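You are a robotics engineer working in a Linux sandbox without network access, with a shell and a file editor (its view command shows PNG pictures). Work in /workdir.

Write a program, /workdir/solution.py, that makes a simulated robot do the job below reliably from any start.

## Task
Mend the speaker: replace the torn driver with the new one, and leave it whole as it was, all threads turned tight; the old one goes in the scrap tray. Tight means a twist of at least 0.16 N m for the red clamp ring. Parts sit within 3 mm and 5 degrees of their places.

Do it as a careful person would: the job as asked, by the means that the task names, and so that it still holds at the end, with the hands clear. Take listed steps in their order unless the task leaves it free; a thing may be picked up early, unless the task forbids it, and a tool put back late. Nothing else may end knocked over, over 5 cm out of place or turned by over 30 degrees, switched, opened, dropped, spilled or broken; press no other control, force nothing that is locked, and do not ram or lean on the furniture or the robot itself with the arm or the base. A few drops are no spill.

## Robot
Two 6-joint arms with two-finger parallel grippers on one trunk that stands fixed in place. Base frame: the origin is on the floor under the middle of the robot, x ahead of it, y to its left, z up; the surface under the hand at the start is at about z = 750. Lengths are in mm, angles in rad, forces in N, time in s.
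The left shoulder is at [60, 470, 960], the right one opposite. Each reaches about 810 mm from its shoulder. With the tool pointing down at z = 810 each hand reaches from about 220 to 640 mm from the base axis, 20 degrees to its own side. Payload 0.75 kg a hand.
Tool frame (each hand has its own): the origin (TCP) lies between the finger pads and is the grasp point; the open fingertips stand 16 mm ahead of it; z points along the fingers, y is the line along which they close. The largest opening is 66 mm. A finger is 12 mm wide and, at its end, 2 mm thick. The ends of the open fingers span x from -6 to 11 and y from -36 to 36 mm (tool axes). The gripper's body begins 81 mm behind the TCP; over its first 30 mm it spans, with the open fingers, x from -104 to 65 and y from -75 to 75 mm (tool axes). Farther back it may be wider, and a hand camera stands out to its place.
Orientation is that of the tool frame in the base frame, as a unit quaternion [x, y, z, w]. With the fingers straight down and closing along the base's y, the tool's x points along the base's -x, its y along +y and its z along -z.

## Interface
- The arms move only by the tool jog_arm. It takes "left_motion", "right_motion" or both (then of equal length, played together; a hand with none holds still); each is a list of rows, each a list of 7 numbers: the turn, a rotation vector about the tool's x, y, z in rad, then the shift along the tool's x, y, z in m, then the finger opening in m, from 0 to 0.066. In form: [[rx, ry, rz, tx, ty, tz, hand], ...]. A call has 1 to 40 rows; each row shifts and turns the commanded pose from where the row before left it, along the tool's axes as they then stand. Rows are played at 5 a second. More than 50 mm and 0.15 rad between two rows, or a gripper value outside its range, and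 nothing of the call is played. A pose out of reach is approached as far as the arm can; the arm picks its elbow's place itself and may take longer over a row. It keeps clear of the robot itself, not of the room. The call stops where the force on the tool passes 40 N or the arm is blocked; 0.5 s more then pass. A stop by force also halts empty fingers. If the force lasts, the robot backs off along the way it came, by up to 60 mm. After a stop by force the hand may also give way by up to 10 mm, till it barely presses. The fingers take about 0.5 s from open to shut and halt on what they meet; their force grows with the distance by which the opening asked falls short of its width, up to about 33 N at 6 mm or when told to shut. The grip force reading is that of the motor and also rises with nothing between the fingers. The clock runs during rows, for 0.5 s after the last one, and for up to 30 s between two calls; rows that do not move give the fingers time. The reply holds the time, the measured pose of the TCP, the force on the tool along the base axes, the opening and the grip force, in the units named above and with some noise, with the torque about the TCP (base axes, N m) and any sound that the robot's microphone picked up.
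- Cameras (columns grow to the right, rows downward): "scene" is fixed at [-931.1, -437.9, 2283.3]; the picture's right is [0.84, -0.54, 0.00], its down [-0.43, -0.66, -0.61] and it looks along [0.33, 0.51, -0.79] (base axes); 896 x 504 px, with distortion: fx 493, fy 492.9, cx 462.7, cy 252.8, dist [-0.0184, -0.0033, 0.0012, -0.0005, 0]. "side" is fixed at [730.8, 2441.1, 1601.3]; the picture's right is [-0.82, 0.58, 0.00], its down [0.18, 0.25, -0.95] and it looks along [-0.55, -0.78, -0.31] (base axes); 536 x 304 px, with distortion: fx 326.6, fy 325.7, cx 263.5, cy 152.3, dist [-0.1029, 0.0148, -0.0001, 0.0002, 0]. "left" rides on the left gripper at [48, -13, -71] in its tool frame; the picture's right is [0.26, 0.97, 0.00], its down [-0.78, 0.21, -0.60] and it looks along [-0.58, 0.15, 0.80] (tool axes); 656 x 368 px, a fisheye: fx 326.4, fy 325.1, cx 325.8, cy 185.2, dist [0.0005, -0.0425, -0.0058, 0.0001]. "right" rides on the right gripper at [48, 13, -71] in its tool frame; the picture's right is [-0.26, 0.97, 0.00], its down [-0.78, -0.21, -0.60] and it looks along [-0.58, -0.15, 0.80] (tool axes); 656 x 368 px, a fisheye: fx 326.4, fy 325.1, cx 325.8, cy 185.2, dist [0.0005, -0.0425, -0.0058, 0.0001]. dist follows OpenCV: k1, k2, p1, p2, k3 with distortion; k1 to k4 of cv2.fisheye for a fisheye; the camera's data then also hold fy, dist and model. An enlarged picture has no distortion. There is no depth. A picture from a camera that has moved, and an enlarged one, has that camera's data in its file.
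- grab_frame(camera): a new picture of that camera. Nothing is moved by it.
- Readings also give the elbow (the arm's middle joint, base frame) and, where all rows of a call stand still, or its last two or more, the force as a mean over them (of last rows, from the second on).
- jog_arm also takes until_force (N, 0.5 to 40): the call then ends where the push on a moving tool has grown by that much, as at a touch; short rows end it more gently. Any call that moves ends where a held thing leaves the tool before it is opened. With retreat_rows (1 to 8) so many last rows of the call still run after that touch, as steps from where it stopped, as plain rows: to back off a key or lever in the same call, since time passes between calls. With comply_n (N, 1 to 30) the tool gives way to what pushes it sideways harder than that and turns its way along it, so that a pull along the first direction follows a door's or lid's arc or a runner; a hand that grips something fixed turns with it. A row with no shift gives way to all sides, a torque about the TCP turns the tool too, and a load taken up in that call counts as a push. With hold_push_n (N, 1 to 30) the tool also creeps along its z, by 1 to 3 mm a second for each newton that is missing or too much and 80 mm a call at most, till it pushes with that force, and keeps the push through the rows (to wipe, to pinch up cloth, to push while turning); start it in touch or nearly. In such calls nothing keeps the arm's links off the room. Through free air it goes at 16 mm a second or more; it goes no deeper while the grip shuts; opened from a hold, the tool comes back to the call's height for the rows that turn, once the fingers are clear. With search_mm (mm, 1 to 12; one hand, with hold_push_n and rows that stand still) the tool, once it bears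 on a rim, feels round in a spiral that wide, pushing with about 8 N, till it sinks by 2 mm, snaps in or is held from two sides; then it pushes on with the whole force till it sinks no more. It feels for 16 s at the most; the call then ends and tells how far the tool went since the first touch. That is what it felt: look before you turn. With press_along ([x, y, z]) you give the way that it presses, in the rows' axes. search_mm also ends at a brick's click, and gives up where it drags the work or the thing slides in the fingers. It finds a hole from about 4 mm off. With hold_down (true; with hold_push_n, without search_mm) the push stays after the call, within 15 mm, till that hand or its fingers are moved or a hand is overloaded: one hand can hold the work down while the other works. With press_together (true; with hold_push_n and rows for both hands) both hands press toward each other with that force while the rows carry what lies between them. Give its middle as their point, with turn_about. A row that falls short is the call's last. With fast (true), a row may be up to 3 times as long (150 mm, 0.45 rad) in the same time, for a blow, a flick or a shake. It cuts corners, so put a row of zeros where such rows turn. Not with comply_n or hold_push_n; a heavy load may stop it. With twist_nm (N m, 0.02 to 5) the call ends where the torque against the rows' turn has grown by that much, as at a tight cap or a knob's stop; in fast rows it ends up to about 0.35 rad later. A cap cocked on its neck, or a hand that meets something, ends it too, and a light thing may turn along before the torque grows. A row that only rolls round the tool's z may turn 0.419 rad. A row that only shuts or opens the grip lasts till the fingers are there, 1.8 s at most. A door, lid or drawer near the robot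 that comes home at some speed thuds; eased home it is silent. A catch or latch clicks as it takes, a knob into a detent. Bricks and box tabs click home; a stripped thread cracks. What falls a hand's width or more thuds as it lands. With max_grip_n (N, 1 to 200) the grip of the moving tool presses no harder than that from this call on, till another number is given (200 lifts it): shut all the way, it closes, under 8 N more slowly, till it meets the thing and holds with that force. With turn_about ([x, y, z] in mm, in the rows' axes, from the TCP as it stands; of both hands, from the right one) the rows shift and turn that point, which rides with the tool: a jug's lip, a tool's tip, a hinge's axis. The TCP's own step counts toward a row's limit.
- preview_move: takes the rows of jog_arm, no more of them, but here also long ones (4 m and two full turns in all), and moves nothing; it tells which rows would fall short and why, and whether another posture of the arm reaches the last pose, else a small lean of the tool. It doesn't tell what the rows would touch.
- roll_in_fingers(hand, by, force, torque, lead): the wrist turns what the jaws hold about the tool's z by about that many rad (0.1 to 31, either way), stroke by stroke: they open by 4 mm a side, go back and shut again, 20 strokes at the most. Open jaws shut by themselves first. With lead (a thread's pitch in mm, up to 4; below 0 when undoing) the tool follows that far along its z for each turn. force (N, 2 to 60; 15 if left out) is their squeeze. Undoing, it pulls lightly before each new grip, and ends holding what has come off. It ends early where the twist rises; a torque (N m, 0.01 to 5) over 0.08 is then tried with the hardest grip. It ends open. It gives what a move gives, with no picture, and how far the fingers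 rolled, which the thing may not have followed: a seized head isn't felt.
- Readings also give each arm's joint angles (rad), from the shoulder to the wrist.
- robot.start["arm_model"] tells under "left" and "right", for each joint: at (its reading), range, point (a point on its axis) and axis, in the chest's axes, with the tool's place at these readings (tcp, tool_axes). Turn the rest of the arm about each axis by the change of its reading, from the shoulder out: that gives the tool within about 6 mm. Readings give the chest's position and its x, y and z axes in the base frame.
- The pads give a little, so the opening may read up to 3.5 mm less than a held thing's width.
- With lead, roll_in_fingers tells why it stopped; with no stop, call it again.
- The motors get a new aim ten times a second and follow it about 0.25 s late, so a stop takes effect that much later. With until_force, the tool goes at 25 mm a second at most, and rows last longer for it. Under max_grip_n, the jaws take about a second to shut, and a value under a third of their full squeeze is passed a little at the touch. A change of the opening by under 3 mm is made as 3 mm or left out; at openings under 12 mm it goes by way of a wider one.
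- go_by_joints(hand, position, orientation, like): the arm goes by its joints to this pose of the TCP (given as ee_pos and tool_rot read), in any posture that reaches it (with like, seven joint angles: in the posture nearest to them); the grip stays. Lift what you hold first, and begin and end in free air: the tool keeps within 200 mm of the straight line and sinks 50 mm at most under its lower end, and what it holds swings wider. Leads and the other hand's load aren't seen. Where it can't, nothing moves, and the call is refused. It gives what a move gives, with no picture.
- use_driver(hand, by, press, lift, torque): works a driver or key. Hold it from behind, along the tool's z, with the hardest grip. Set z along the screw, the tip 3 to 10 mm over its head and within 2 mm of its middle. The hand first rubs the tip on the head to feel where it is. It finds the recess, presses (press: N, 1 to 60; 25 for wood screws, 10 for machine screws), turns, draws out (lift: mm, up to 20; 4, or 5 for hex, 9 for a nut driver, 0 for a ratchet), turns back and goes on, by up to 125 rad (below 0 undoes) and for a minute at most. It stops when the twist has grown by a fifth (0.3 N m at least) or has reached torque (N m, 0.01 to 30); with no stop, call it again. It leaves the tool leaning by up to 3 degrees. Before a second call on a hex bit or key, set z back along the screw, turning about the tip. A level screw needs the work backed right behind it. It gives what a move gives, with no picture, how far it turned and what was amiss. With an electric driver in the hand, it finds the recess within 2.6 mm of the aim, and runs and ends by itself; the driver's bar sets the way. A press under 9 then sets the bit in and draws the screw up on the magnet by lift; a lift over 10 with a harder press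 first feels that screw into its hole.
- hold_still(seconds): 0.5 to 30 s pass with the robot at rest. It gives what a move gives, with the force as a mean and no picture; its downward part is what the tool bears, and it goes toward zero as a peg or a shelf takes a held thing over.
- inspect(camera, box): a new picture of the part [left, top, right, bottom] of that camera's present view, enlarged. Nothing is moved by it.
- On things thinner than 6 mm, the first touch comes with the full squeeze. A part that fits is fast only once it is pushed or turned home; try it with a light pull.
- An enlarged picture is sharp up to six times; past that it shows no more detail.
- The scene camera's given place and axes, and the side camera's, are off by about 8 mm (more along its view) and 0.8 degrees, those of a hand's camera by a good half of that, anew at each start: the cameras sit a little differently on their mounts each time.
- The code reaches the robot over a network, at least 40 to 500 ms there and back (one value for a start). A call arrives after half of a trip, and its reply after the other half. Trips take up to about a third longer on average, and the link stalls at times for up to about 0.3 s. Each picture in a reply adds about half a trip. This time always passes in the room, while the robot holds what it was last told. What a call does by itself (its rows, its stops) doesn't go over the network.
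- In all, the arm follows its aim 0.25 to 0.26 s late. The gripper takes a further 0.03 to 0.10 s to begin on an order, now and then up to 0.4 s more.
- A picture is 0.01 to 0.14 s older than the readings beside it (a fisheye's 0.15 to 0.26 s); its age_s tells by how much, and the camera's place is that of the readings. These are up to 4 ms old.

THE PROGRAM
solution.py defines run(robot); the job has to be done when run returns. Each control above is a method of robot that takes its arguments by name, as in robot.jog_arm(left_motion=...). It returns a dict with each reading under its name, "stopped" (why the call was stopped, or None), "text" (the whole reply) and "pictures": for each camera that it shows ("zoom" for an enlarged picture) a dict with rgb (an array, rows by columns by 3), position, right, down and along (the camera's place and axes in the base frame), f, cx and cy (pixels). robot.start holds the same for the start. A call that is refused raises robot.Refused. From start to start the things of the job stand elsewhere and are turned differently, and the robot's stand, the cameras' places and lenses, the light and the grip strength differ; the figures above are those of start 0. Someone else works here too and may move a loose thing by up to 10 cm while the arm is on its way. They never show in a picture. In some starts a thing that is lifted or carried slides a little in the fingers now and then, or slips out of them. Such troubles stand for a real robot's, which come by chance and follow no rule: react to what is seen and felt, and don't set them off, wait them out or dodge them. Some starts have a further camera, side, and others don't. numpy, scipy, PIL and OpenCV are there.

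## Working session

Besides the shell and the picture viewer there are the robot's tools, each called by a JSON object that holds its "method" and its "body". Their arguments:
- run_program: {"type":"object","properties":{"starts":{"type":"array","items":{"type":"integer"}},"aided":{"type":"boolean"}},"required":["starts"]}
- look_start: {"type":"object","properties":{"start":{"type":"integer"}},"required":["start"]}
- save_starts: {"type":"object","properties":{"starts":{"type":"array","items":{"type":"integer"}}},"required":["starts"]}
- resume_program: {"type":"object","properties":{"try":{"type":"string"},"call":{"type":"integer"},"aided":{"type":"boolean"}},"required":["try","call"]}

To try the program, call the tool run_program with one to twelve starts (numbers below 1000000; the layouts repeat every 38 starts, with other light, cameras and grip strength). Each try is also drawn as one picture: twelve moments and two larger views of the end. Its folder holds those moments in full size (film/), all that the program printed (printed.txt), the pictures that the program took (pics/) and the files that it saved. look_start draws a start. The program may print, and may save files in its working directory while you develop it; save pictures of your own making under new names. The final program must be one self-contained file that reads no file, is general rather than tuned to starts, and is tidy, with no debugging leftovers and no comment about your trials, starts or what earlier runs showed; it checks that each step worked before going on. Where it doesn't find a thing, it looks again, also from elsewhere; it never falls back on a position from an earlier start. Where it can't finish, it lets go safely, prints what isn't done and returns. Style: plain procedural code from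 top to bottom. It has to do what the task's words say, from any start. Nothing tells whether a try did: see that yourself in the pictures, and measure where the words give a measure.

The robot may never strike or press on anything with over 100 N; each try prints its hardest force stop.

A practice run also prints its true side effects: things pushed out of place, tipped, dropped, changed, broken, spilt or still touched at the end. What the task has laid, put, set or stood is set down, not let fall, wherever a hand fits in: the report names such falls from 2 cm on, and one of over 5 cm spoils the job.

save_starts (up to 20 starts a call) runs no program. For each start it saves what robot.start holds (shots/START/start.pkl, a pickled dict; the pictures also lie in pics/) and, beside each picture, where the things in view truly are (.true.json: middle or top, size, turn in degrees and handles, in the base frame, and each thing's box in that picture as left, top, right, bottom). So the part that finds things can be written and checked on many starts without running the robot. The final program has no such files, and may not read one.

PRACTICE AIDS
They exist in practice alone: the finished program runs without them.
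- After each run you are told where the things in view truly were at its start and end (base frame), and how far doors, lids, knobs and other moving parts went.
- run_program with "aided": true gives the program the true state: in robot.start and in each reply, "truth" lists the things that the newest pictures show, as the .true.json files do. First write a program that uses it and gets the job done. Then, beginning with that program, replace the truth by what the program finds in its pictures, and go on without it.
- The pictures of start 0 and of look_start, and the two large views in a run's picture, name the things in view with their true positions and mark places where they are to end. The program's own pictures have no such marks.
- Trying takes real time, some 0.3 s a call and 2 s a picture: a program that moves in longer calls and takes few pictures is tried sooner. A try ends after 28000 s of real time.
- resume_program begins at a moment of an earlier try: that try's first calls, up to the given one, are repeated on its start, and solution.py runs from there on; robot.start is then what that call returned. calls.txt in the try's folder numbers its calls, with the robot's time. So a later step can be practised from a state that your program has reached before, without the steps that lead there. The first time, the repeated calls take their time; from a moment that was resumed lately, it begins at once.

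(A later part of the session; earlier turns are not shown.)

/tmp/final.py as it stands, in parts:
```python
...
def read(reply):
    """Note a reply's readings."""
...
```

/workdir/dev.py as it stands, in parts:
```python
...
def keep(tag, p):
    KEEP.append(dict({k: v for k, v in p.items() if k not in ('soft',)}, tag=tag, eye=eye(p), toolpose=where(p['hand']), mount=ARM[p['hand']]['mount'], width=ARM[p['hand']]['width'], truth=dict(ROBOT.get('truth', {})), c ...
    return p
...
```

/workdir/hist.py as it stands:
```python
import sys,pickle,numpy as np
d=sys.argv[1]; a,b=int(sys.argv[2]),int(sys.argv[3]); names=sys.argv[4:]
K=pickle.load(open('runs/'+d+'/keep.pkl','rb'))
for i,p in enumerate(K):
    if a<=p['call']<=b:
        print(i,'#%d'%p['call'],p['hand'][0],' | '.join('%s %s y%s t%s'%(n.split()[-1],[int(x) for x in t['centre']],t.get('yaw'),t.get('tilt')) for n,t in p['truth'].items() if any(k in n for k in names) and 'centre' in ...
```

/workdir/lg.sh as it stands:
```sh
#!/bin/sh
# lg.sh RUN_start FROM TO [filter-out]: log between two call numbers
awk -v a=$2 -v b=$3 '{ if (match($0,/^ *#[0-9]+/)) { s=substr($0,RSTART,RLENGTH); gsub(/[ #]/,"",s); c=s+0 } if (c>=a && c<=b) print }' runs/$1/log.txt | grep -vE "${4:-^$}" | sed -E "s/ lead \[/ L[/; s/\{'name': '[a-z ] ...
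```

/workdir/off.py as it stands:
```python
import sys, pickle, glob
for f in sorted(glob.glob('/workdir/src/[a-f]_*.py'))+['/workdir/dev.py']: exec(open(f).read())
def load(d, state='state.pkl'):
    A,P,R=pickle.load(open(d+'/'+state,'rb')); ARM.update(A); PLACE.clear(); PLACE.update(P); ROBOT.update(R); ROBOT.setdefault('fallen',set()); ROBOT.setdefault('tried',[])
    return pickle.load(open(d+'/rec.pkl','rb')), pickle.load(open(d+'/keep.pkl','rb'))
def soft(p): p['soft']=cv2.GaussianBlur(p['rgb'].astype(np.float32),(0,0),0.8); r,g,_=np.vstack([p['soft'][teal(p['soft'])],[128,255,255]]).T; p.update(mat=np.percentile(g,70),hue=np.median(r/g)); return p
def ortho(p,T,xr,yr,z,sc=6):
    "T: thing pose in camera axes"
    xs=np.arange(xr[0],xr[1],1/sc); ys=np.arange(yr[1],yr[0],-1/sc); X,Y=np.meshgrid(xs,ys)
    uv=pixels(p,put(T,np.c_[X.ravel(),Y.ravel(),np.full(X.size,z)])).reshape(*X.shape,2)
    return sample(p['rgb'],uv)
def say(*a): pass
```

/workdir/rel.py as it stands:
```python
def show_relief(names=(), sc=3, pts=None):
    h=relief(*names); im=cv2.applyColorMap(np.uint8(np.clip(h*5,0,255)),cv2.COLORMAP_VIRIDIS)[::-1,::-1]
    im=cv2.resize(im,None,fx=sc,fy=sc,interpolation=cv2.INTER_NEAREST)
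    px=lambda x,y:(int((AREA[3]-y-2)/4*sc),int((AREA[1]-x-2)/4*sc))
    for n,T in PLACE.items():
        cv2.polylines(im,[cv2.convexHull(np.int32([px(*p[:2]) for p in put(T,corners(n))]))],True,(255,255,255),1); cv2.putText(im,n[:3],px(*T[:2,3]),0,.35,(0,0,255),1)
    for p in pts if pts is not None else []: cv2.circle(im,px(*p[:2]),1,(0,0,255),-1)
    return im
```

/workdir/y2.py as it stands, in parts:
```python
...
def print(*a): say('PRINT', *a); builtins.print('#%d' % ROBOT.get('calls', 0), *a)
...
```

{"method": "run_program", "body": {"starts": [101,102,103,104,105,106,107,108,109,110,111,112], "aided": true}}

```text
start 101: the program ran to its end; ended at 805 s after 425 calls; force stops 0; side effects: none; picture: runs/046_start101/film.png
truly, at the start (base frame, mm): black speaker housing middle [454.0, -31.0, 777.0], turned -38.0 degrees; new driver middle [329.0, 174.0, 769.0], turned -27.0 degrees; grey speaker grille middle [454.0, -31.0, 800.0], turned -38.0 degrees; scrap top [400.0, -274.0, 761.0], turned -90.0 degrees; scrap tray middle [400.0, -274.0, 768.0], turned -90.0 degrees; teal kit board middle [431.0, -64.0, 758.0], turned -90.0 degrees; leaflet middle [713.0, -59.0, 883.0], turned -89.0 degrees; yellow cloth middle [704.0, 372.0, 772.0], its own corners [[594.0, 341.0, 751.0], [718.0, 335.0, 751.0], [748.0, 452.0, 751.0], [675.0, 318.0, 772.0]], 18% lying open
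truly, at the end (base frame, mm): black speaker housing middle [455.0, -31.0, 777.0], turned -39.0 degrees; grey speaker grille middle [455.0, -31.0, 800.0], turned -39.0 degrees; torn driver middle [402.0, -273.0, 773.0], turned -67.0 degrees; scrap top [401.0, -274.0, 761.0], turned -90.0 degrees; scrap tray middle [401.0, -274.0, 768.0], turned -90.0 degrees; teal kit board middle [431.0, -64.0, 758.0], turned -90.0 degrees; yellow cloth middle [704.0, 372.0, 772.0], its own corners [[594.0, 341.0, 751.0], [718.0, 335.0, 751.0], [748.0, 452.0, 751.0], [675.0, 318.0, 772.0]], 18% lying open
#258 Once more: the ring is not where it was
#267 Once more: the ring has moved
#425 The speaker is mended.

start 102: the program ran to its end; ended at 770 s after 409 calls; force stops 0; side effects: none; picture: runs/046_start102/film.png
truly, at the start (base frame, mm): black speaker housing middle [524.0, 143.0, 777.0], turned -126.0 degrees; new driver middle [367.0, 177.0, 769.0], turned -177.0 degrees; grey speaker grille middle [524.0, 143.0, 800.0], turned -126.0 degrees; scrap top [418.0, -215.0, 761.0], turned -90.0 degrees; teal kit board middle [448.0, -5.0, 758.0], turned -90.0 degrees; scrap tray middle [418.0, -215.0, 768.0], turned -90.0 degrees; leaflet middle [740.0, -7.0, 883.0], turned -88.0 degrees
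truly, at the end (base frame, mm): black speaker housing middle [523.0, 143.0, 777.0], turned -126.0 degrees; grey speaker grille middle [523.0, 143.0, 800.0], turned -126.0 degrees; torn driver middle [421.0, -213.0, 773.0], turned -106.0 degrees; scrap tray middle [418.0, -215.0, 768.0], turned -90.0 degrees; teal kit board middle [448.0, -5.0, 758.0], turned -90.0 degrees; yellow cloth middle [704.0, 422.0, 772.0], its own corners [[594.0, 391.0, 751.0], [718.0, 385.0, 751.0], [748.0, 502.0, 751.0], [675.0, 368.0, 772.0]], 18% lying open
#409 The speaker is mended.

start 103: the program ran to its end; ended at 797 s after 406 calls; force stops 0; side effects: none; picture: runs/046_start103/film.png
truly, at the start (base frame, mm): black speaker housing middle [488.0, 190.0, 777.0], turned -72.0 degrees; new driver middle [370.0, 89.0, 769.0], turned 85.0 degrees; grey speaker grille middle [488.0, 190.0, 800.0], turned -72.0 degrees; scrap top [409.0, -223.0, 761.0], turned -90.0 degrees; teal kit board middle [438.0, -13.0, 758.0], turned -90.0 degrees; scrap tray middle [409.0, -223.0, 768.0], turned -90.0 degrees; yellow cloth middle [704.0, 422.0, 772.0], its own corners [[594.0, 391.0, 751.0], [718.0, 385.0, 751.0], [748.0, 502.0, 751.0], [675.0, 368.0, 772.0]], 18% lying open; leaflet middle [721.0, -12.0, 883.0], turned -89.0 degrees
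truly, at the end (base frame, mm): black speaker housing middle [483.0, 179.0, 777.0], turned -72.0 degrees; grey speaker grille middle [483.0, 179.0, 800.0], turned -73.0 degrees; torn driver middle [410.0, -221.0, 773.0], turned -106.0 degrees; scrap top [410.0, -223.0, 761.0], turned -90.0 degrees; scrap tray middle [410.0, -223.0, 768.0], turned -90.0 degrees; teal kit board middle [438.0, -13.0, 758.0], turned -90.0 degrees; yellow cloth middle [704.0, 422.0, 772.0], its own corners [[594.0, 391.0, 751.0], [718.0, 385.0, 751.0], [748.0, 502.0, 751.0], [675.0, 368.0, 772.0]], 18% lying open
truly, parts that move: spares box lid turns from 90 (shut) to 0 (open) degrees: -0 at the start, -0 to -0 on the way, -0 at the end
#195 Once more: the tray has moved
#406 The speaker is mended.

start 104: the program ran to its end; ended at 979 s after 463 calls; force stops 1, the hardest at 40 N; side effects: none; picture: runs/046_start104/film.png
truly, at the start (base frame, mm): black speaker housing middle [412.0, 12.0, 777.0], turned -72.0 degrees; new driver middle [359.0, 176.0, 769.0], turned 60.0 degrees; grey speaker grille middle [412.0, 12.0, 800.0], turned -72.0 degrees; scrap top [418.0, -265.0, 761.0], turned -90.0 degrees; scrap tray middle [418.0, -265.0, 768.0], turned -90.0 degrees; teal kit board middle [448.0, -55.0, 758.0], turned -90.0 degrees
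truly, at the end (base frame, mm): black speaker housing middle [413.0, 13.0, 777.0], turned -73.0 degrees; grey speaker grille middle [413.0, 13.0, 800.0], turned -73.0 degrees; torn driver middle [421.0, -264.0, 773.0], turned -99.0 degrees; scrap top [418.0, -265.0, 761.0], turned -90.0 degrees; scrap tray middle [418.0, -265.0, 768.0], turned -90.0 degrees; teal kit board middle [448.0, -55.0, 758.0], turned -90.0 degrees; yellow cloth middle [704.0, 372.0, 772.0], its own corners [[594.0, 341.0, 751.0], [718.0, 336.0, 751.0], [748.0, 453.0, 751.0], [675.0, 318.0, 772.0]], 18% lying open
#420 Once more: the grip has loosened the grille
#463 The speaker is mended.

start 105: the program ran to its end; ended at 842 s after 410 calls; force stops 0; side effects: none; picture: runs/046_start105/film.png
truly, at the start (base frame, mm): black speaker housing middle [512.0, 94.0, 777.0], turned -116.0 degrees; new driver middle [320.0, 36.0, 769.0], turned 84.0 degrees; grey speaker grille middle [512.0, 94.0, 800.0], turned -116.0 degrees; scrap top [407.0, -210.0, 761.0], turned -90.0 degrees; teal kit board middle [435.0, 0.0, 758.0], turned -90.0 degrees; scrap tray middle [407.0, -210.0, 768.0], turned -90.0 degrees
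truly, at the end (base frame, mm): black speaker housing middle [513.0, 93.0, 777.0], turned -115.0 degrees; grey speaker grille middle [513.0, 93.0, 800.0], turned -115.0 degrees; torn driver middle [411.0, -207.0, 773.0], turned -45.0 degrees; scrap top [407.0, -210.0, 761.0], turned -90.0 degrees; scrap tray middle [407.0, -210.0, 768.0], turned -90.0 degrees; teal kit board middle [435.0, 0.0, 758.0], turned -90.0 degrees; yellow cloth middle [704.0, 422.0, 772.0], its own corners [[594.0, 391.0, 751.0], [717.0, 386.0, 751.0], [748.0, 503.0, 751.0], [675.0, 368.0, 772.0]], 18% lying open
truly, parts that move: spares box lid flap turns from 90 (shut) to 0 (open) degrees: 0 at the start, 0 to 0 on the way, 0 at the end; spares box lid turns from 90 (shut) to 0 (open) degrees: -0 at the start, -0 to -0 on the way, -0 at the end
#410 The speaker is mended.

start 106: the program ran to its end; ended at 683 s after 252 calls; force stops 1, the hardest at 40 N; side effects: none; picture: runs/046_start106/film.png
truly, at the start (base frame, mm): black speaker housing middle [471.0, -95.0, 777.0], turned -99.0 degrees; new driver middle [329.0, 41.0, 769.0], turned -79.0 degrees; grey speaker grille middle [471.0, -95.0, 800.0], turned -99.0 degrees; scrap top [410.0, -226.0, 761.0], turned -90.0 degrees; teal kit board middle [441.0, -16.0, 758.0], turned -90.0 degrees; scrap tray middle [410.0, -226.0, 768.0], turned -90.0 degrees; leaflet middle [733.0, -12.0, 883.0], turned -92.0 degrees
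truly, at the end (base frame, mm): black speaker housing middle [508.0, -32.0, 787.0], turned -90.0 degrees; new driver middle [329.0, 41.0, 769.0], turned -79.0 degrees; red clamp ring middle [530.0, -11.0, 787.0], turned -90.0 degrees; grey speaker grille middle [556.0, -96.0, 770.0], turned -95.0 degrees; scrap top [411.0, -227.0, 761.0], turned -91.0 degrees; scrap tray middle [411.0, -227.0, 768.0], turned -91.0 degrees; teal kit board middle [441.0, -16.0, 758.0], turned -90.0 degrees; yellow cloth middle [704.0, 422.0, 772.0], its own corners [[594.0, 391.0, 751.0], [718.0, 385.0, 751.0], [748.0, 502.0, 751.0], [675.0, 368.0, 772.0]], 18% lying open
truly, parts that move: spares box lid flap turns from 90 (shut) to 0 (open) degrees: 0 at the start, 0 to 0 on the way, 0 at the end; spares box lid turns from 90 (shut) to 0 (open) degrees: -0 at the start, -0 to -0 on the way, -0 at the end
#138 Once more: the right hand ran into something
#143 Once more: something lies where the grille was to stand
#148 Once more: something lies where the grille was to stand
#247 Stopped: the housing is nowhere to be seen. Not done: take the clamp ring off, put the torn driver in the scrap tray, put the new driver in, screw the clamp ring tight, press the grille on, put the speaker back, clear the hands.

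start 107: the program ran to its end; ended at 762 s after 406 calls; force stops 0; side effects: none; picture: runs/046_start107/film.png
truly, at the start (base frame, mm): black speaker housing middle [406.0, 28.0, 777.0], turned -101.0 degrees; new driver middle [363.0, 201.0, 769.0], turned 105.0 degrees; grey speaker grille middle [406.0, 28.0, 800.0], turned -101.0 degrees; scrap top [418.0, -215.0, 761.0], turned -90.0 degrees; scrap tray middle [418.0, -215.0, 768.0], turned -90.0 degrees; teal kit board middle [448.0, -5.0, 758.0], turned -90.0 degrees; leaflet middle [733.0, -18.0, 883.0], turned -86.0 degrees
truly, at the end (base frame, mm): black speaker housing middle [408.0, 24.0, 777.0], turned -101.0 degrees; grey speaker grille middle [408.0, 24.0, 800.0], turned -101.0 degrees; torn driver middle [418.0, -213.0, 773.0], turned -79.0 degrees; scrap top [418.0, -215.0, 761.0], turned -90.0 degrees; scrap tray middle [418.0, -215.0, 768.0], turned -90.0 degrees; teal kit board middle [448.0, -5.0, 758.0], turned -90.0 degrees; yellow cloth middle [704.0, 422.0, 772.0], its own corners [[594.0, 391.0, 751.0], [717.0, 386.0, 751.0], [748.0, 503.0, 751.0], [675.0, 368.0, 772.0]], 18% lying open
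#406 The speaker is mended.

start 108: the program ran to its end; ended at 827 s after 414 calls; force stops 0; side effects: none; picture: runs/046_start108/film.png
truly, at the start (base frame, mm): black speaker housing middle [485.0, 57.0, 777.0], turned -59.0 degrees; new driver middle [467.0, 180.0, 769.0], turned -164.0 degrees; grey speaker grille middle [485.0, 57.0, 800.0], turned -59.0 degrees; scrap top [408.0, -214.0, 761.0], turned -90.0 degrees; scrap tray middle [408.0, -214.0, 768.0], turned -90.0 degrees; teal kit board middle [438.0, -4.0, 758.0], turned -90.0 degrees; leaflet middle [727.0, -21.0, 883.0], turned -92.0 degrees
truly, at the end (base frame, mm): black speaker housing middle [485.0, 56.0, 777.0], turned -59.0 degrees; grey speaker grille middle [485.0, 56.0, 800.0], turned -59.0 degrees; torn driver middle [408.0, -214.0, 773.0], turned -81.0 degrees; scrap top [408.0, -214.0, 761.0], turned -90.0 degrees; scrap tray middle [408.0, -214.0, 768.0], turned -90.0 degrees; teal kit board middle [438.0, -4.0, 758.0], turned -90.0 degrees; yellow cloth middle [704.0, 422.0, 772.0], its own corners [[594.0, 391.0, 751.0], [718.0, 385.0, 751.0], [748.0, 502.0, 751.0], [675.0, 368.0, 772.0]], 18% lying open
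truly, parts that move: spares box lid turns from 90 (shut) to 0 (open) degrees: -0 at the start, -0 to -0 on the way, -0 at the end
#414 The speaker is mended.

start 109: the program ran to its end; ended at 708 s after 378 calls; force stops 0; side effects: none; picture: runs/046_start109/film.png
truly, at the start (base frame, mm): black speaker housing middle [405.0, -137.0, 777.0], turned -116.0 degrees; new driver middle [317.0, 13.0, 769.0], turned -79.0 degrees; grey speaker grille middle [405.0, -137.0, 800.0], turned -116.0 degrees; scrap top [408.0, -306.0, 761.0], turned -90.0 degrees; teal kit board middle [438.0, -96.0, 758.0], turned -90.0 degrees; scrap tray middle [408.0, -306.0, 768.0], turned -90.0 degrees; leaflet middle [741.0, -113.0, 883.0], turned -88.0 degrees
truly, at the end (base frame, mm): black speaker housing middle [406.0, -140.0, 777.0], turned -116.0 degrees; grey speaker grille middle [406.0, -140.0, 800.0], turned -116.0 degrees; torn driver middle [410.0, -305.0, 773.0], turned -102.0 degrees; scrap top [409.0, -306.0, 761.0], turned -90.0 degrees; scrap tray middle [409.0, -306.0, 768.0], turned -90.0 degrees; teal kit board middle [438.0, -97.0, 758.0], turned -90.0 degrees; yellow cloth middle [704.0, 322.0, 772.0], its own corners [[594.0, 291.0, 751.0], [718.0, 285.0, 751.0], [748.0, 402.0, 751.0], [675.0, 268.0, 772.0]], 18% lying open
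#378 The speaker is mended.

start 110: the program ran to its end; ended at 845 s after 458 calls; force stops 0; side effects: none; picture: runs/046_start110/film.png
truly, at the start (base frame, mm): black speaker housing middle [523.0, 91.0, 777.0], turned -70.0 degrees; new driver middle [429.0, 204.0, 769.0], turned 135.0 degrees; grey speaker grille middle [523.0, 91.0, 800.0], turned -70.0 degrees; scrap top [418.0, -215.0, 761.0], turned -90.0 degrees; scrap tray middle [418.0, -215.0, 768.0], turned -90.0 degrees; teal kit board middle [448.0, -5.0, 758.0], turned -90.0 degrees; leaflet middle [743.0, -18.0, 883.0], turned -89.0 degrees
truly, at the end (base frame, mm): black speaker housing middle [523.0, 90.0, 777.0], turned -69.0 degrees; grey speaker grille middle [523.0, 90.0, 800.0], turned -69.0 degrees; torn driver middle [419.0, -214.0, 773.0], turned -76.0 degrees; scrap top [418.0, -215.0, 761.0], turned -90.0 degrees; scrap tray middle [418.0, -215.0, 768.0], turned -90.0 degrees; teal kit board middle [448.0, -5.0, 758.0], turned -90.0 degrees; yellow cloth middle [704.0, 422.0, 772.0], its own corners [[594.0, 391.0, 751.0], [718.0, 385.0, 751.0], [748.0, 502.0, 751.0], [675.0, 368.0, 772.0]], 18% lying open
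truly, parts that move: spares box lid flap turns from 90 (shut) to 0 (open) degrees: 0 at the start, 0 to 0 on the way, 0 at the end; spares box lid turns from 90 (shut) to 0 (open) degrees: -0 at the start, -0 to -0 on the way, -0 at the end
#243 Once more: the new driver is not where it was
#252 Once more: the new driver has moved
#458 The speaker is mended.

start 111: the program ran to its end; ended at 941 s after 486 calls; force stops 1, the hardest at 40 N; side effects: none; picture: runs/046_start111/film.png
truly, at the start (base frame, mm): black speaker housing middle [398.0, -58.0, 777.0], turned -52.0 degrees; new driver middle [335.0, 180.0, 769.0], turned 21.0 degrees; grey speaker grille middle [398.0, -58.0, 800.0], turned -52.0 degrees; scrap top [418.0, -215.0, 761.0], turned -90.0 degrees; scrap tray middle [418.0, -215.0, 768.0], turned -90.0 degrees; teal kit board middle [448.0, -5.0, 758.0], turned -90.0 degrees; leaflet middle [747.0, -13.0, 883.0], turned -90.0 degrees
truly, at the end (base frame, mm): black speaker housing middle [398.0, -55.0, 777.0], turned -50.0 degrees; grey speaker grille middle [398.0, -55.0, 800.0], turned -51.0 degrees; torn driver middle [420.0, -213.0, 773.0], turned 164.0 degrees; scrap top [418.0, -215.0, 761.0], turned -90.0 degrees; scrap tray middle [418.0, -215.0, 768.0], turned -90.0 degrees; teal kit board middle [448.0, -5.0, 758.0], turned -90.0 degrees; yellow cloth middle [704.0, 422.0, 772.0], its own corners [[594.0, 391.0, 751.0], [718.0, 385.0, 751.0], [748.0, 502.0, 751.0], [675.0, 368.0, 772.0]], 18% lying open
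truly, parts that move: spares box lid flap turns from 90 (shut) to 0 (open) degrees: 0 at the start, 0 to 0 on the way, 0 at the end; spares box lid turns from 90 (shut) to 0 (open) degrees: -0 at the start, -0 to -0 on the way, -0 at the end
#54 Once more: the grip has loosened the grille
#228 Once more: the old driver slipped out of the fingers
#283 Once more: the old driver slipped out of the fingers
#486 The speaker is mended.

start 112: the program ran to its end; ended at 946 s after 338 calls; force stops 2, the hardest at 40 N; side effects: none; picture: runs/046_start112/film.png
truly, at the start (base frame, mm): black speaker housing middle [515.0, 106.0, 777.0], turned -109.0 degrees; new driver middle [348.0, 209.0, 769.0], turned -157.0 degrees; grey speaker grille middle [515.0, 106.0, 800.0], turned -109.0 degrees; scrap top [418.0, -215.0, 761.0], turned -90.0 degrees; scrap tray middle [418.0, -215.0, 768.0], turned -90.0 degrees; teal kit board middle [448.0, -5.0, 758.0], turned -90.0 degrees; leaflet middle [732.0, -5.0, 883.0], turned -89.0 degrees
truly, at the end (base frame, mm): black speaker housing middle [500.0, 152.0, 792.0], turned -23.0 degrees; new driver middle [348.0, 209.0, 769.0], turned -157.0 degrees; grey speaker grille middle [525.0, 211.0, 770.0], turned -76.0 degrees; scrap top [418.0, -215.0, 761.0], turned -90.0 degrees; scrap tray middle [418.0, -215.0, 768.0], turned -90.0 degrees; teal kit board middle [448.0, -5.0, 758.0], turned -90.0 degrees; yellow cloth middle [704.0, 422.0, 772.0], its own corners [[594.0, 391.0, 751.0], [718.0, 385.0, 751.0], [748.0, 502.0, 751.0], [675.0, 368.0, 772.0]], 18% lying open
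#58 Once more: something lies where the speaker was to stand
#64 Once more: something lies where the speaker was to stand
#141 Once more: the speaker has moved
#160 Once more: the grille stays loose
#173 Once more: no hand can bring the speaker to its place
#185 Once more: no hand can bring the speaker to its place
#230 Once more: the speaker has moved
#264 Once more: the speaker is not where it was
#298 Once more: the speaker is not where it was
#333 Once more: the speaker is not where it was
#333 Stopped: ten attempts have failed. Not done: take the grille off, take the clamp ring off, put the torn driver in the scrap tray, put the new driver in, screw the clamp ring tight, press the grille on, put the speaker back, clear the hands.
```

```bash
cd /workdir; W=190 ./lg.sh 046_start106 40 139 "detect|next_leg|find right|find left" | grep -vE "^#[0-9]+ settled" | sed -E 's/ L\[[^]]*\]//; s/ T \[[^]]*\]//' | head -90
```

```text
#42 moved r [472.8 -88.9 854.6] err [0.92 0.81 0.68] [ 0.24 -0.48 -0.1 ] F [4.2, 2.7, 4.2] w 66.1 0.0
 see speaker 1.0 true [471.0, -95.0, 800.0] top [787.0, 813.0] yaw -99.0 tilt 0 | err [0.36 2.32] 0.9
#44 moved r [472.9 -90.6 839. ] err [ 1.14 -0.93 0.85] [ 0.3 -0.25 0.41] F [3.4, 3.4, 5.1] w 66.1 0.0
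#46 moved r [472.2 -88.5 793.5] err [ 0.4 1.18 -0.63] [ 0.09 -0.34 0.14] F [3.5, 2.7, 4.0] w 66.1 0.1
 #52 jog_arm None ['heard: pop']
#52 grip 0 r [471.8 -90.1 794.9] F [-10.0, -8.5, 0.8] w 59.7 33.5
#52 t125 >>>> press_on right
#53 bear 10 r [472.1 -90.5 794.5] F [2.4, 1.7, 18.6] w 59.7 32.6
#54 bear 16 r [472.1 -90.5 794.2] F [4.1, 3.6, 25.9] w 59.7 32.8
#55 bear 22 r [472.2 -90.6 794.2] F [5.4, 5.4, 32.7] w 59.7 33.2
 #56 jog_arm None ['heard: snap']
#56 bear 28 r [472.2 -90.7 793.8] F [-4.6, -3.9, 36.4] w 59.7 33.4
#56 <<<< press_on = True
 see_held True [ 3.57 -0.43 -19.37] tilt 0.9 [471.7 -94.3 813.5 y-98] 'centre': [472.0, -97.0, 800.0], 'yaw': -99.0, 'tilt': 0, 'foot_top_z': [787.0, 813.0]}
#58 t134 >>>> set_down right [358.0 -76.0 813.0 y-89]
#58 t134 >>>>> carry right [358.0 -76.0 813.0 y-89]
#59 moved r [468.8 -93.6 799.6] err [ -3.12 -2.85 -11.98] [-0.9 0.97 -0.01] F [-0.7, -0.9, -8.8] w 59.7 32.7
#60 moved r [357. -71.8 805.6] err [-0.3 0.75 -6.07] [-0.61 0.55 -0.33] F [10.9, 14.0, -7.1] w 59.7 33.0
 see_held True [ 2.8 -0.4 -19.19] tilt 0.8 [357.8 -74.3 824.8 y-90] 'centre': [358.0, -77.0, 812.0], 'yaw': -90.0, 'tilt': 2, 'foot_top_z': [797.0, 826.0]}
#62 moved r [356.9 -73. 800.2] err [-0.37 0.22 -1.58] [-0.12 -0.14 0.1 ] F [8.7, 11.6, -5.2] w 59.7 33.3
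#63 moved r [357. -72.8 794.4] err [-0.26 0.43 7.57] [ 0.2 -0.16 0.04] F [-3.6, -3.3, 17.9] w 59.7 32.9
#63 t145 >>>>> let_go right
#65 grip 66 r [356.9 -72.3 794.5] F [1.2, 1.5, -1.0] w 66.1 0.1
#66 moved r [356.4 -72.8 840.6] err [-0.53 -0.56 -0.83] [-0.07 0.11 0.08] F [-0.5, -0.8, -7.3] w 66.1 0.0
#67 moved r [355.5 -73.9 866.6] err [-0.85 -1.07 1.55] [ 0.07 -0.03 -0.18] F [0.0, -1.0, -6.7] w 66.1 0.1
 see speaker 1.0 true [357.0, -78.0, 800.0] top [787.0, 813.0] yaw -90.0 tilt 0 | err [0.1 2.16] 1.2
#69 t157 >>> calibrate
#90 <<< calibrate = ({},{},{},{})
 see speaker 0.99 true [357.0, -78.0, 800.0] top [787.0, 813.0] yaw -90.0 tilt 0 | err [0.41 2.52] 0.9
#94 moved l [356.7 -0.8 856.1] err [ 0.4 0.02 -0.71] [-0.16 -0. -0.02] F [1.1, 1.1, 3.7] w 66.1 0.1
 see speaker 0.7 true [357.0, -78.0, 800.0] top [787.0, 813.0] yaw -90.0 tilt 0 | err [1.14 3.71] 0.8
#96 moved l [360.5 -54.9 836.1] err [ 2.69 -2.68 2.07] [-0.22 -0.2 -0.04] F [-6.2, 9.8, 3.9] w 66.1 0.1
#98 moved l [359.6 -53.2 833.4] err [ 1.76 -0.94 -0.56] [-0.1 0.33 0.33] F [8.5, -10.6, -6.2] w 66.1 0.1
#101 moved l [359.6 -54.9 789.1] err [ 1.74 -2.68 3.15] [-0.43 0.28 0.74] F [-4.4, 6.9, 5.4] w 66.1 0.2
#104 grip 0 l [358. -52.9 787. ] F [-3.9, 4.0, 4.8] w 59.7 33.3
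 see speaker 0.77 true [357.0, -78.0, 800.0] top [787.0, 813.0] yaw -90.0 tilt 0 | err [-0.15 3.1 ] 0.9
#107 moved r [358.4 -86.6 834.8] err [ 1.41 -0.29 0.02] [ 0.32 -0.34 -0.15] F [-6.6, -7.0, 4.5] w 66.1 0.0
#110 moved r [357.6 -85.8 815.5] err [0.55 0.49 0.79] [ 0.26 -0.13 0.05] F [-5.6, -6.0, 4.6] w 66.1 0.1
#111 grip 0 r [358. -85.3 815.5] F [-7.2, -7.0, 6.2] w 59.3 32.9
#112 moved r [357.1 -85.9 815.9] err [-0.89 -0.56 -3.68] [-0.3 0.27 0.05] F [3.9, 2.8, -11.4] w 59.3 33.2
#113 moved r [356.7 -86.2 816. ] err [-1.31 -0.89 -7.51] [-0.41 0.49 0.05] F [6.5, 7.2, -13.2] w 59.3 33.4
#114 moved r [355.4 -87.1 816.4] err [ -2.52 -1.74 -11.12] [-0.87 0.75 0.17] F [7.1, 7.7, -15.8] w 59.3 32.8
#115 moved r [354.7 -88. 817. ] err [ -3.28 -2.66 -14.49] [-1.15 0.88 0.23] F [3.0, 1.8, -17.7] w 59.3 32.5
#116 moved r [354.6 -88.1 818.1] err [ -3.33 -2.76 -17.48] [-1.5 1.09 0.2 ] F [3.8, 4.8, -19.1] w 59.3 33.1
#117 moved r [353.8 -89.1 819.3] err [ -4.16 -3.76 -20.28] [-1.72 1.16 0.12] F [12.5, 10.2, -20.6] w 59.3 32.6
#118 moved r [354. -90. 821.5] err [ -3.95 -4.66 -22.08] [-2.1 1.19 0.24] F [7.2, 7.5, -22.2] w 59.3 32.9
#119 moved r [354.7 -90.2 824.2] err [ -3.31 -4.89 -23.37] [-2.17 1.18 0.25] F [9.6, 9.0, -21.7] w 59.3 33.0
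#120 moved r [354.1 -90.7 825.1] err [ -3.83 -5.42 -26.39] [-2.42 1.4 0.36] F [9.0, 7.8, -26.4] w 59.3 33.2
#121 moved r [356.7 -87.5 822. ] err [-1.23 -2.15 -5.55] [-0.53 0.35 -0.13] F [4.4, 1.8, -0.5] w 59.3 32.7
#122 moved r [353.5 -89.7 823.5] err [ -4.47 -4.38 -22.04] [-1.99 1.3 0.06] F [4.8, 5.4, -21.7] w 59.3 32.9
#123 moved r [353.3 -90.6 825.5] err [ -4.67 -5.27 -28.08] [-2.41 1.51 0.17] F [8.7, 9.6, -27.3] w 59.3 32.6
#124 moved r [353. -91.5 827.5] err [ -4.97 -6.16 -32. ] [-2.75 1.75 0.37] F [12.4, 13.8, -30.0] w 59.3 33.5
#125 moved r [357.2 -86.8 822.2] err [-0.81 -1.46 -5.36] [-0.49 0.38 -0.4 ] F [0.9, 3.0, 0.0] w 59.3 32.7
#126 moved r [352.6 -91.3 828. ] err [ -5.38 -5.93 -27.54] [-2.63 1.77 0.06] F [4.5, 9.0, -26.1] w 59.3 32.8
 #127 jog_arm None ['heard: pop']
#127 moved r [356.8 -86.5 861.8] err [-1.15 -1.22 -3.77] [-0.14 0.1 -0.08] F [0.0, 1.4, -7.5] w 59.3 33.2
#127 t314 >>> withdraw right
#128 moved r [ 355.3 -156.7 859.7] err [-2.31 -0.17 -2.09] [ 0.28 -0.03 0.11] F [8.6, 7.3, -7.0] w 59.3 32.7
#130 grip 66 l [356.3 -56.7 790.3] F [-4.4, 4.6, -0.4] w 66.1 0.0
#131 moved l [355.3 -56.6 833.1] err [-0.97 0.11 -2.19] [0.28 0.79 0.64] F [6.3, -8.0, -7.4] w 66.1 0.0
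#132 moved l [354.3 -58.5 867.3] err [-1.01 -1.91 2.28] [-0.53 0.28 -0.16] F [-0.6, -0.8, -6.6] w 66.1 0.1
 see_held False [-5.72 0.94 8.97] tilt 0.2 [353.2 -147.4 859.2 y-89] 'centre': [353.0, -151.0, 840.0], 'yaw': -90.0, 'tilt': 4, 'foot_top_z': [824.0, 857.0]}
#134 << pull_grille = right
#134 t332 >> spot_aside right
#134 << spot_aside = [466.0 -76.0 783.0 y-89]
#134 t332 >> set_down right [466.0 -76.0 783.0 y-89]
#134 t332 >>> carry right [466.0 -76.0 783.0 y-89]
#135 moved r [467.4 -88.4 822.9] err [ 0.31 -1.99 3.88] [ 0.24 0.23 -0.31] F [-12.7, -9.6, 9.6] w 59.3 32.9
 see_held False [-5.72 0.94 8.97] tilt 0.3 [466.4 -78.0 820.9 y-89] 'centre': [467.0, -79.0, 805.0], 'yaw': -90.0, 'tilt': 18, 'foot_top_z': [774.0, 836.0]}
#137 moved r [473.3 -84.5 817. ] err [ 6.18 1.95 23.87] [ 2.03 0.4 -1.69] F [-17.7, -18.3, 26.5] w 60.0 32.7
 #138 jog_arm stopped in row 14 (right hand): the force on the tool passed its limit at 40 N (the readings are from after the stop); the commanded pose is now the measured one ['stops so far
PRINT Once more: the right hand ran into something
#138 t346 > clear_hands
 see_held False [-5.72 0.94 8.97] tilt 3.0 [477.2 -72.0 814.9 y-91] 'centre': [478.0, -75.0, 803.0], 'yaw': -91.0, 'tilt': 19, 'foot_top_z': [769.0, 837.0]}
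#139 t346 >> spot_aside right
#139 << spot_aside = [466.0 -76.0 783.0 y-91]
#139 t346 >> set_down right [466.0 -76.0 783.0 y-91]
#139 t346 >>> carry right [466.0 -76.0 783.0 y-91]
```

```bash
cd /workdir && python hist.py 046_start106 104 160 "black speaker housing" "grey speaker grille" | cut -c1-250; W=150 ./lg.sh 046_start106 139 158 "detect|next_leg|find right|find left|settled" | sed -E 's/ L\[[^]]*\]//; s/ T \[[^]]*\]//; s/ err .* F/ F/' | head -40; python - <<'EOF'
import pickle
K=pickle.load(open('/workdir/runs/046_start106/keep.pkl','rb'))
print([(i,p['call']) for i,p in enumerate(K) if 100<p['call']<160])
EOF
```

```text
33 #106 r housing [356, -78, 777] y-90.0 t0 | grille [357, -78, 800] y-90.0 t0
34 #134 r housing [354, -83, 777] y-90.0 t0 | grille [353, -151, 840] y-90.0 t4
35 #136 r housing [421, -34, 777] y-90.0 t0 | grille [467, -79, 805] y-90.0 t18
36 #139 r housing [425, -33, 777] y-86.0 t0 | grille [478, -75, 803] y-91.0 t19
37 #141 r housing [425, -33, 777] y-86.0 t0 | grille [474, -75, 798] y-94.0 t5
38 #144 r housing [425, -32, 777] y-86.0 t0 | grille [476, -71, 797] y-94.0 t7
39 #146 r housing [471, -117, 777] y-93.0 t0 | grille [517, -226, 786] y-89.0 t15
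40 #149 r housing [485, -119, 788] y-92.0 t27 | grille [532, -230, 787] y-92.0 t17
41 #152 r housing [509, -36, 787] y-88.0 t90 | grille [554, -99, 782] y-94.0 t12
#139 t346 >> spot_aside right
#139 << spot_aside = [466.0 -76.0 783.0 y-91]
#139 t346 >> set_down right [466.0 -76.0 783.0 y-91]
#139 t346 >>> carry right [466.0 -76.0 783.0 y-91]
 #140 jog_arm None ['stops so far: 1, the hardest at 40 N']
#140 moved r [473.6 -82.6 812.5] F [15.4, 6.8, 2.7] w 60.0 33.4
 see_held False [-5.72 0.94 8.97] tilt 2.1 [473.1 -72.1 810.7 y-92] 'centre': [474.0, -75.0, 798.0], 'yaw': -94.0, 'tilt': 5, 'foot_top_z': [782.0, 81
 #142 jog_arm None ['stops so far: 1, the hardest at 40 N']
#142 moved r [473.1 -82.9 812.1] F [-5.5, -4.9, 18.3] w 60.0 32.
 #143 jog_arm None ['stops so far: 1, the hardest at 40 N']
#143 moved r [476.2 -78. 810.2] F [-9.3, -10.3, 30.7] w 60.4 32
PRINT Once more: something lies where the grille was to stand
#143 t358 > clear_hands
 see_held False [-5.72 0.94 8.97] tilt 3.0 [475.8 -67.5 808.6 y-93] 'centre': [476.0, -71.0, 797.0], 'yaw': -94.0, 'tilt': 7, 'foot_top_z': [780.0, 81
#144 t358 >> spot_aside right
#144 << spot_aside = [526.0 -232.0 783.0 y-93]
#144 t358 >> set_down right [526.0 -232.0 783.0 y-93]
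#144 t358 >>> carry right [526.0 -232.0 783.0 y-93]
 #145 jog_arm None ['stops so far: 1, the hardest at 40 N']
#145 moved r [ 519.9 -233.2 798.4] F [-14.9, 4.7, 13.2] w 60.0 33.
 see_held False [-5.72 0.94 8.97] tilt 0.3 [519.2 -222.7 796.3 y-91] 'centre': [517.0, -226.0, 786.0], 'yaw': -89.0, 'tilt': 15, 'foot_top_z': [757.0,
 #147 jog_arm None ['stops so far: 1, the hardest at 40 N']
#147 moved r [ 521.8 -234.2 797.9] F [-5.8, 5.2, 18.2] w 59.7 32.7
 #148 jog_arm None ['stops so far: 1, the hardest at 40 N']
#148 moved r [ 533.9 -236.9 797.5] F [-16.7, 3.9, 27.4] w 59.3 
PRINT Once more: something lies where the grille was to stand
#148 t371 > clear_hands
 see_held False [-5.72 0.94 8.97] tilt 1.7 [533.6 -226.3 795.6 y-94] 'centre': [532.0, -230.0, 787.0], 'yaw': -92.0, 'tilt': 17, 'foot_top_z': [757.0,
#149 t371 >> spot_aside right
#149 << spot_aside = [550.0 -88.0 783.0 y-94]
#149 t371 >> set_down right [550.0 -88.0 783.0 y-94]
#149 t371 >>> carry right [550.0 -88.0 783.0 y-94]
 #150 jog_arm None ['stops so far: 1, the hardest at 40 N']
#150 moved r [ 531. -238.3 798.5] F [10.0, 4.6, -4.7] w 59.3 3
 #151 jog_arm None ['stops so far: 1, the hardest at 40 N']
#151 moved r [ 553.1 -104.7 793. ] F [-14.2, -10.6, 8.0] w 58.9
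 see_held True [-9.13 0.05 6. ] tilt 11.6 [553.9 -94.1 795.1 y-93] 'centre': [554.0, -99.0, 782.0], 'yaw': -94.0, 'tilt': 12, 'foot_top_z': [757.0, 80
 #153 jog_arm None ['stops so far: 1, the hardest at 40 N']
#153 moved r [ 554.4 -102.9 791.4] F [-12.4, -10.2, 8.4] w 5
 #154 jog_arm None ['stops so far: 1, the hardest at 40 N']
[(33, 106), (34, 134), (35, 136), (36, 139), (37, 141), (38, 144), (39, 146), (40, 149), (41, 152)]
```

```bash
cd /workdir && W=190 ./lg.sh 046_start112 38 72 "detect|find right|find left" | grep -vE "^#[0-9]+ settled" | sed -E 's/ L\[[^]]*\]//; s/ T \[[^]]*\]//' | head -60;  python hist.py 046_start112 40 145 "black speaker housing" "grey speaker grille" | cut -c1-250 | head -12
```

```text
#40 << calibrate = ({},{},{},{})
#40 t86 >> locate new driver ({},{},{},{})
#40 t86 >> locate tray ({},{},{},{})
CHECKPOINT 40
#40 t86 > remove_grille
#40 t86 >> pull_grille
#40 t86 >>> work_spot speaker
#40 <<< work_spot = [358.0 56.0 813.0 y-93]
#40 t86 >>> bring speaker [358.0 56.0 813.0 y-93]
#40 t86 >>>> next_leg speaker [358.0 56.0 813.0 y-93] (0.00,0.30,0.45,0.60)
#40 <<<< next_leg = ((left,(0,0.30,0),[358.0 56.0 813.0 y-93]),True)
#40 t86 >>>> reach_for left speaker (0,0.30,0)
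 see speaker 1.0 true [515.0, 106.0, 800.0] top [787.0, 813.0] yaw -109.0 tilt 0 | err [ 4.76 -5. ] -0.8
#45 moved l [521.2 103.2 850.7] err [ 0.85 0.49 -2.63] [-0.05 -0.16 0.12] F [13.8, -8.8, -1.1] w 65.9 0.1
 see speaker 0.85 true [515.0, 106.0, 800.0] top [787.0, 813.0] yaw -109.0 tilt 0 | err [ 4.49 -5.25] -0.7
#47 moved l [521.7 100.9 841.3] err [ 1.57 -1.65 3.22] [-0.08 -0.33 -0.26] F [-2.7, 1.9, 3.5] w 65.9 0.0
#51 moved l [520.1 103.2 795.3] err [0.02 0.66 1.2 ] [-0.15 -0.28 0.08] F [2.9, -1.6, 3.7] w 65.9 0.0
#52 grip 0 l [520.3 103.2 795.1] F [-6.5, 4.8, 5.7] w 59.7 28.4
 see_held True [ -6.78 0.19 -17.91] tilt 0.2 [520.0 102.1 814.2 y-110] 'centre': [515.0, 106.0, 800.0], 'yaw': -109.0, 'tilt': 0, 'foot_top_z': [787.0, 813.0]}
#53 t122 >>>> set_down left [358.0 56.0 813.0 y-93]
#53 t122 >>>>> carry left [358.0 56.0 813.0 y-93]
#54 moved l [517.1 105.6 797.9] err [ -3.13 2.38 -13.95] [ 0.89 1.13 -0.28] F [1.1, -1.3, -8.2] w 59.7 27.4
 #55 jog_arm None ['heard: pop']
#55 moved l [363.8 59.5 813.1] err [5.81 2.3 1.19] [-0.09 -0.47 0.32] F [11.5, -7.3, -2.1] w 62.0 28.3
 see_held False [ -6.78 0.19 -17.91] tilt 0.5 [363.7 58.3 832.2 y-92] 'centre': [360.0, 67.0, 810.0], 'yaw': -100.0, 'tilt': 7, 'foot_top_z': [792.0, 827.0]}
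#57 moved l [359.5 56.1 807.4] err [ 1.51 -1.16 5.52] [-0.41 -0.61 -0.18] F [3.9, -0.9, 6.1] w 61.6 27.2
#58 moved l [360.3 54.5 805.9] err [ 2.36 -2.73 19.04] [-1.35 -1.1 -0.51] F [-3.5, 7.5, 24.8] w 61.2 27.5
PRINT Once more: something lies where the speaker was to stand
#58 t135 > clear_hands
 see_held False [ -6.78 0.19 -17.91] tilt 1.7 [360.0 53.7 825.1 y-93] 'centre': [356.0, 62.0, 803.0], 'yaw': -100.0, 'tilt': 6, 'foot_top_z': [787.0, 819.0]}
#59 t135 >> spot_aside left
#59 << spot_aside = [466.0 32.0 813.0 y-93]
#59 t135 >> set_down left [466.0 32.0 813.0 y-93]
#59 t135 >>> carry left [466.0 32.0 813.0 y-93]
#60 moved l [359.1 56. 817. ] err [-1.24 1.46 -3.9 ] [0.55 0.48 0.26] F [0.4, -0.6, -5.9] w 61.2 28.3
#61 moved l [462. 25. 822.7] err [-3.99 -8.28 10.84] [-1.48 -0.19 0.36] F [-10.9, 5.6, 6.9] w 60.1 25.6
 see_held False [ -6.78 0.19 -17.91] tilt 1.5 [462.0 24.2 841.9 y-93] 'centre': [459.0, 29.0, 820.0], 'yaw': -98.0, 'tilt': 17, 'foot_top_z': [789.0, 851.0]}
#63 moved l [467.4 24.2 821.1] err [ 1.46 -9.01 19.17] [-2.21 -0.76 1.13] F [-5.3, 1.0, 17.2] w 60.1 25.6
#64 moved l [475.3 23.8 818.8] err [ 9.27 -9.47 31.93] [-3.27 -2.05 2. ] F [5.5, -9.7, 24.7] w 60.1 25.5
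PRINT Once more: something lies where the speaker was to stand
#64 t150 > clear_hands
 see_held False [ -6.78 0.19 -17.91] tilt 3.9 [474.6 23.6 838.0 y-91] 'centre': [472.0, 27.0, 816.0], 'yaw': -95.0, 'tilt': 18, 'foot_top_z': [785.0, 847.0]}
#65 t150 >> spot_aside left
#65 << spot_aside = [526.0 200.0 813.0 y-91]
#65 t150 >> set_down left [526.0 200.0 813.0 y-91]
#65 t150 >>> carry left [526.0 200.0 813.0 y-91]
#66 moved l [530.4 205.4 820. ] err [4.49 4.18 8.14] [-0.45 -0.91 0.29] F [5.5, -1.3, 0.2] w 58.9 22.3
 see_held False [ -6.78 0.19 -17.91] tilt 1.0 [530.2 204.3 839.1 y-91] 'centre': [526.0, 211.0, 818.0], 'yaw': -91.0, 'tilt': 4, 'foot_top_z': [801.0, 836.0]}
#68 moved l [529.8 203.3 805.7] err [3.9 2.07 3.78] [-0.77 -0.24 1.68] F [5.5, 2.1, 12.2] w 59.3 23.0
#69 moved l [531.1 204.1 795.4] err [5.14 2.82 8.53] [ 0.02 -0.93 0.66] F [2.1, 6.3, 17.1] w 59.3 24.3
#69 t163 >>> let_go left
#71 grip 66 l [530.6 205.4 793.7] F [-4.2, 1.3, -0.8] w 65.9 0.1
#72 moved l [526.8 206.5 831.9] err [-3.8 1.12 -8.79] [ 0.95 0.74 -0.79] F [1.1, 0.0, -6.3] w 65.9 0.1
16 #40 r housing [515, 106, 777] y-109.0 t0 | grille [515, 106, 800] y-109.0 t0
17 #43 l housing [515, 106, 777] y-109.0 t0 | grille [515, 106, 800] y-109.0 t0
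18 #46 l housing [515, 106, 777] y-109.0 t0 | grille [515, 106, 800] y-109.0 t0
19 #53 l housing [515, 106, 777] y-109.0 t0 | grille [515, 106, 800] y-109.0 t0
20 #56 l housing [363, 71, 781] y-105.0 t7 | grille [360, 67, 810] y-100.0 t7
21 #59 l housing [360, 73, 777] y-101.0 t0 | grille [356, 62, 803] y-100.0 t6
22 #62 l housing [420, 53, 791] y-115.0 t74 | grille [459, 29, 820] y-98.0 t17
23 #65 l housing [425, 53, 789] y-115.0 t85 | grille [472, 27, 816] y-95.0 t18
24 #67 l housing [473, 172, 814] y-4.0 t124 | grille [526, 211, 818] y-91.0 t4
25 #76 l housing [500, 152, 792] y-23.0 t175 | grille [525, 211, 770] y-76.0 t0
26 #78 l housing [500, 152, 792] y-23.0 t175 | grille [525, 211, 770] y-76.0 t0
27 #80 l housing [500, 152, 792] y-23.0 t175 | grille [525, 211, 770] y-76.0 t0
```

```bash
cd /workdir && cat > t5.py <<'EOF'
exec(open('/workdir/off.py').read()); exec(open('rel.py').read())
R,K=load('runs/046_start112','cp40.pkl')
a=show_relief(sc=3)
ims=[cv2.resize(K[i]['rgb'][:,:,::-1],(a.shape[1],a.shape[0])) for i in (17,19,20)]
cv2.imwrite('/tmp/m.png',np.vstack([np.hstack([a,ims[0]]),np.hstack(ims[1:])]))
EOF
python t5.py; grep -A2 ">> carry.* 813.0" runs/0[34]*_start*/log.txt | grep moved | sed -E 's/.*moved [lr] //; s/\[ +/[/g' | awk '{print $3}' | tr -d ']' | sort -n | awk '{a[NR]=$1} END{for(i=1;i<=NR;i+=int(NR/20)) printf "%s ",a[i]}'
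```

```text
791.1 794.5 795.6 796.9 797.7 798.5 799.4 800.2 801.2 802.3 803.3 804.4 805.2 806. 806.6 807.5 808.4 809. 809.6 811.8 
```

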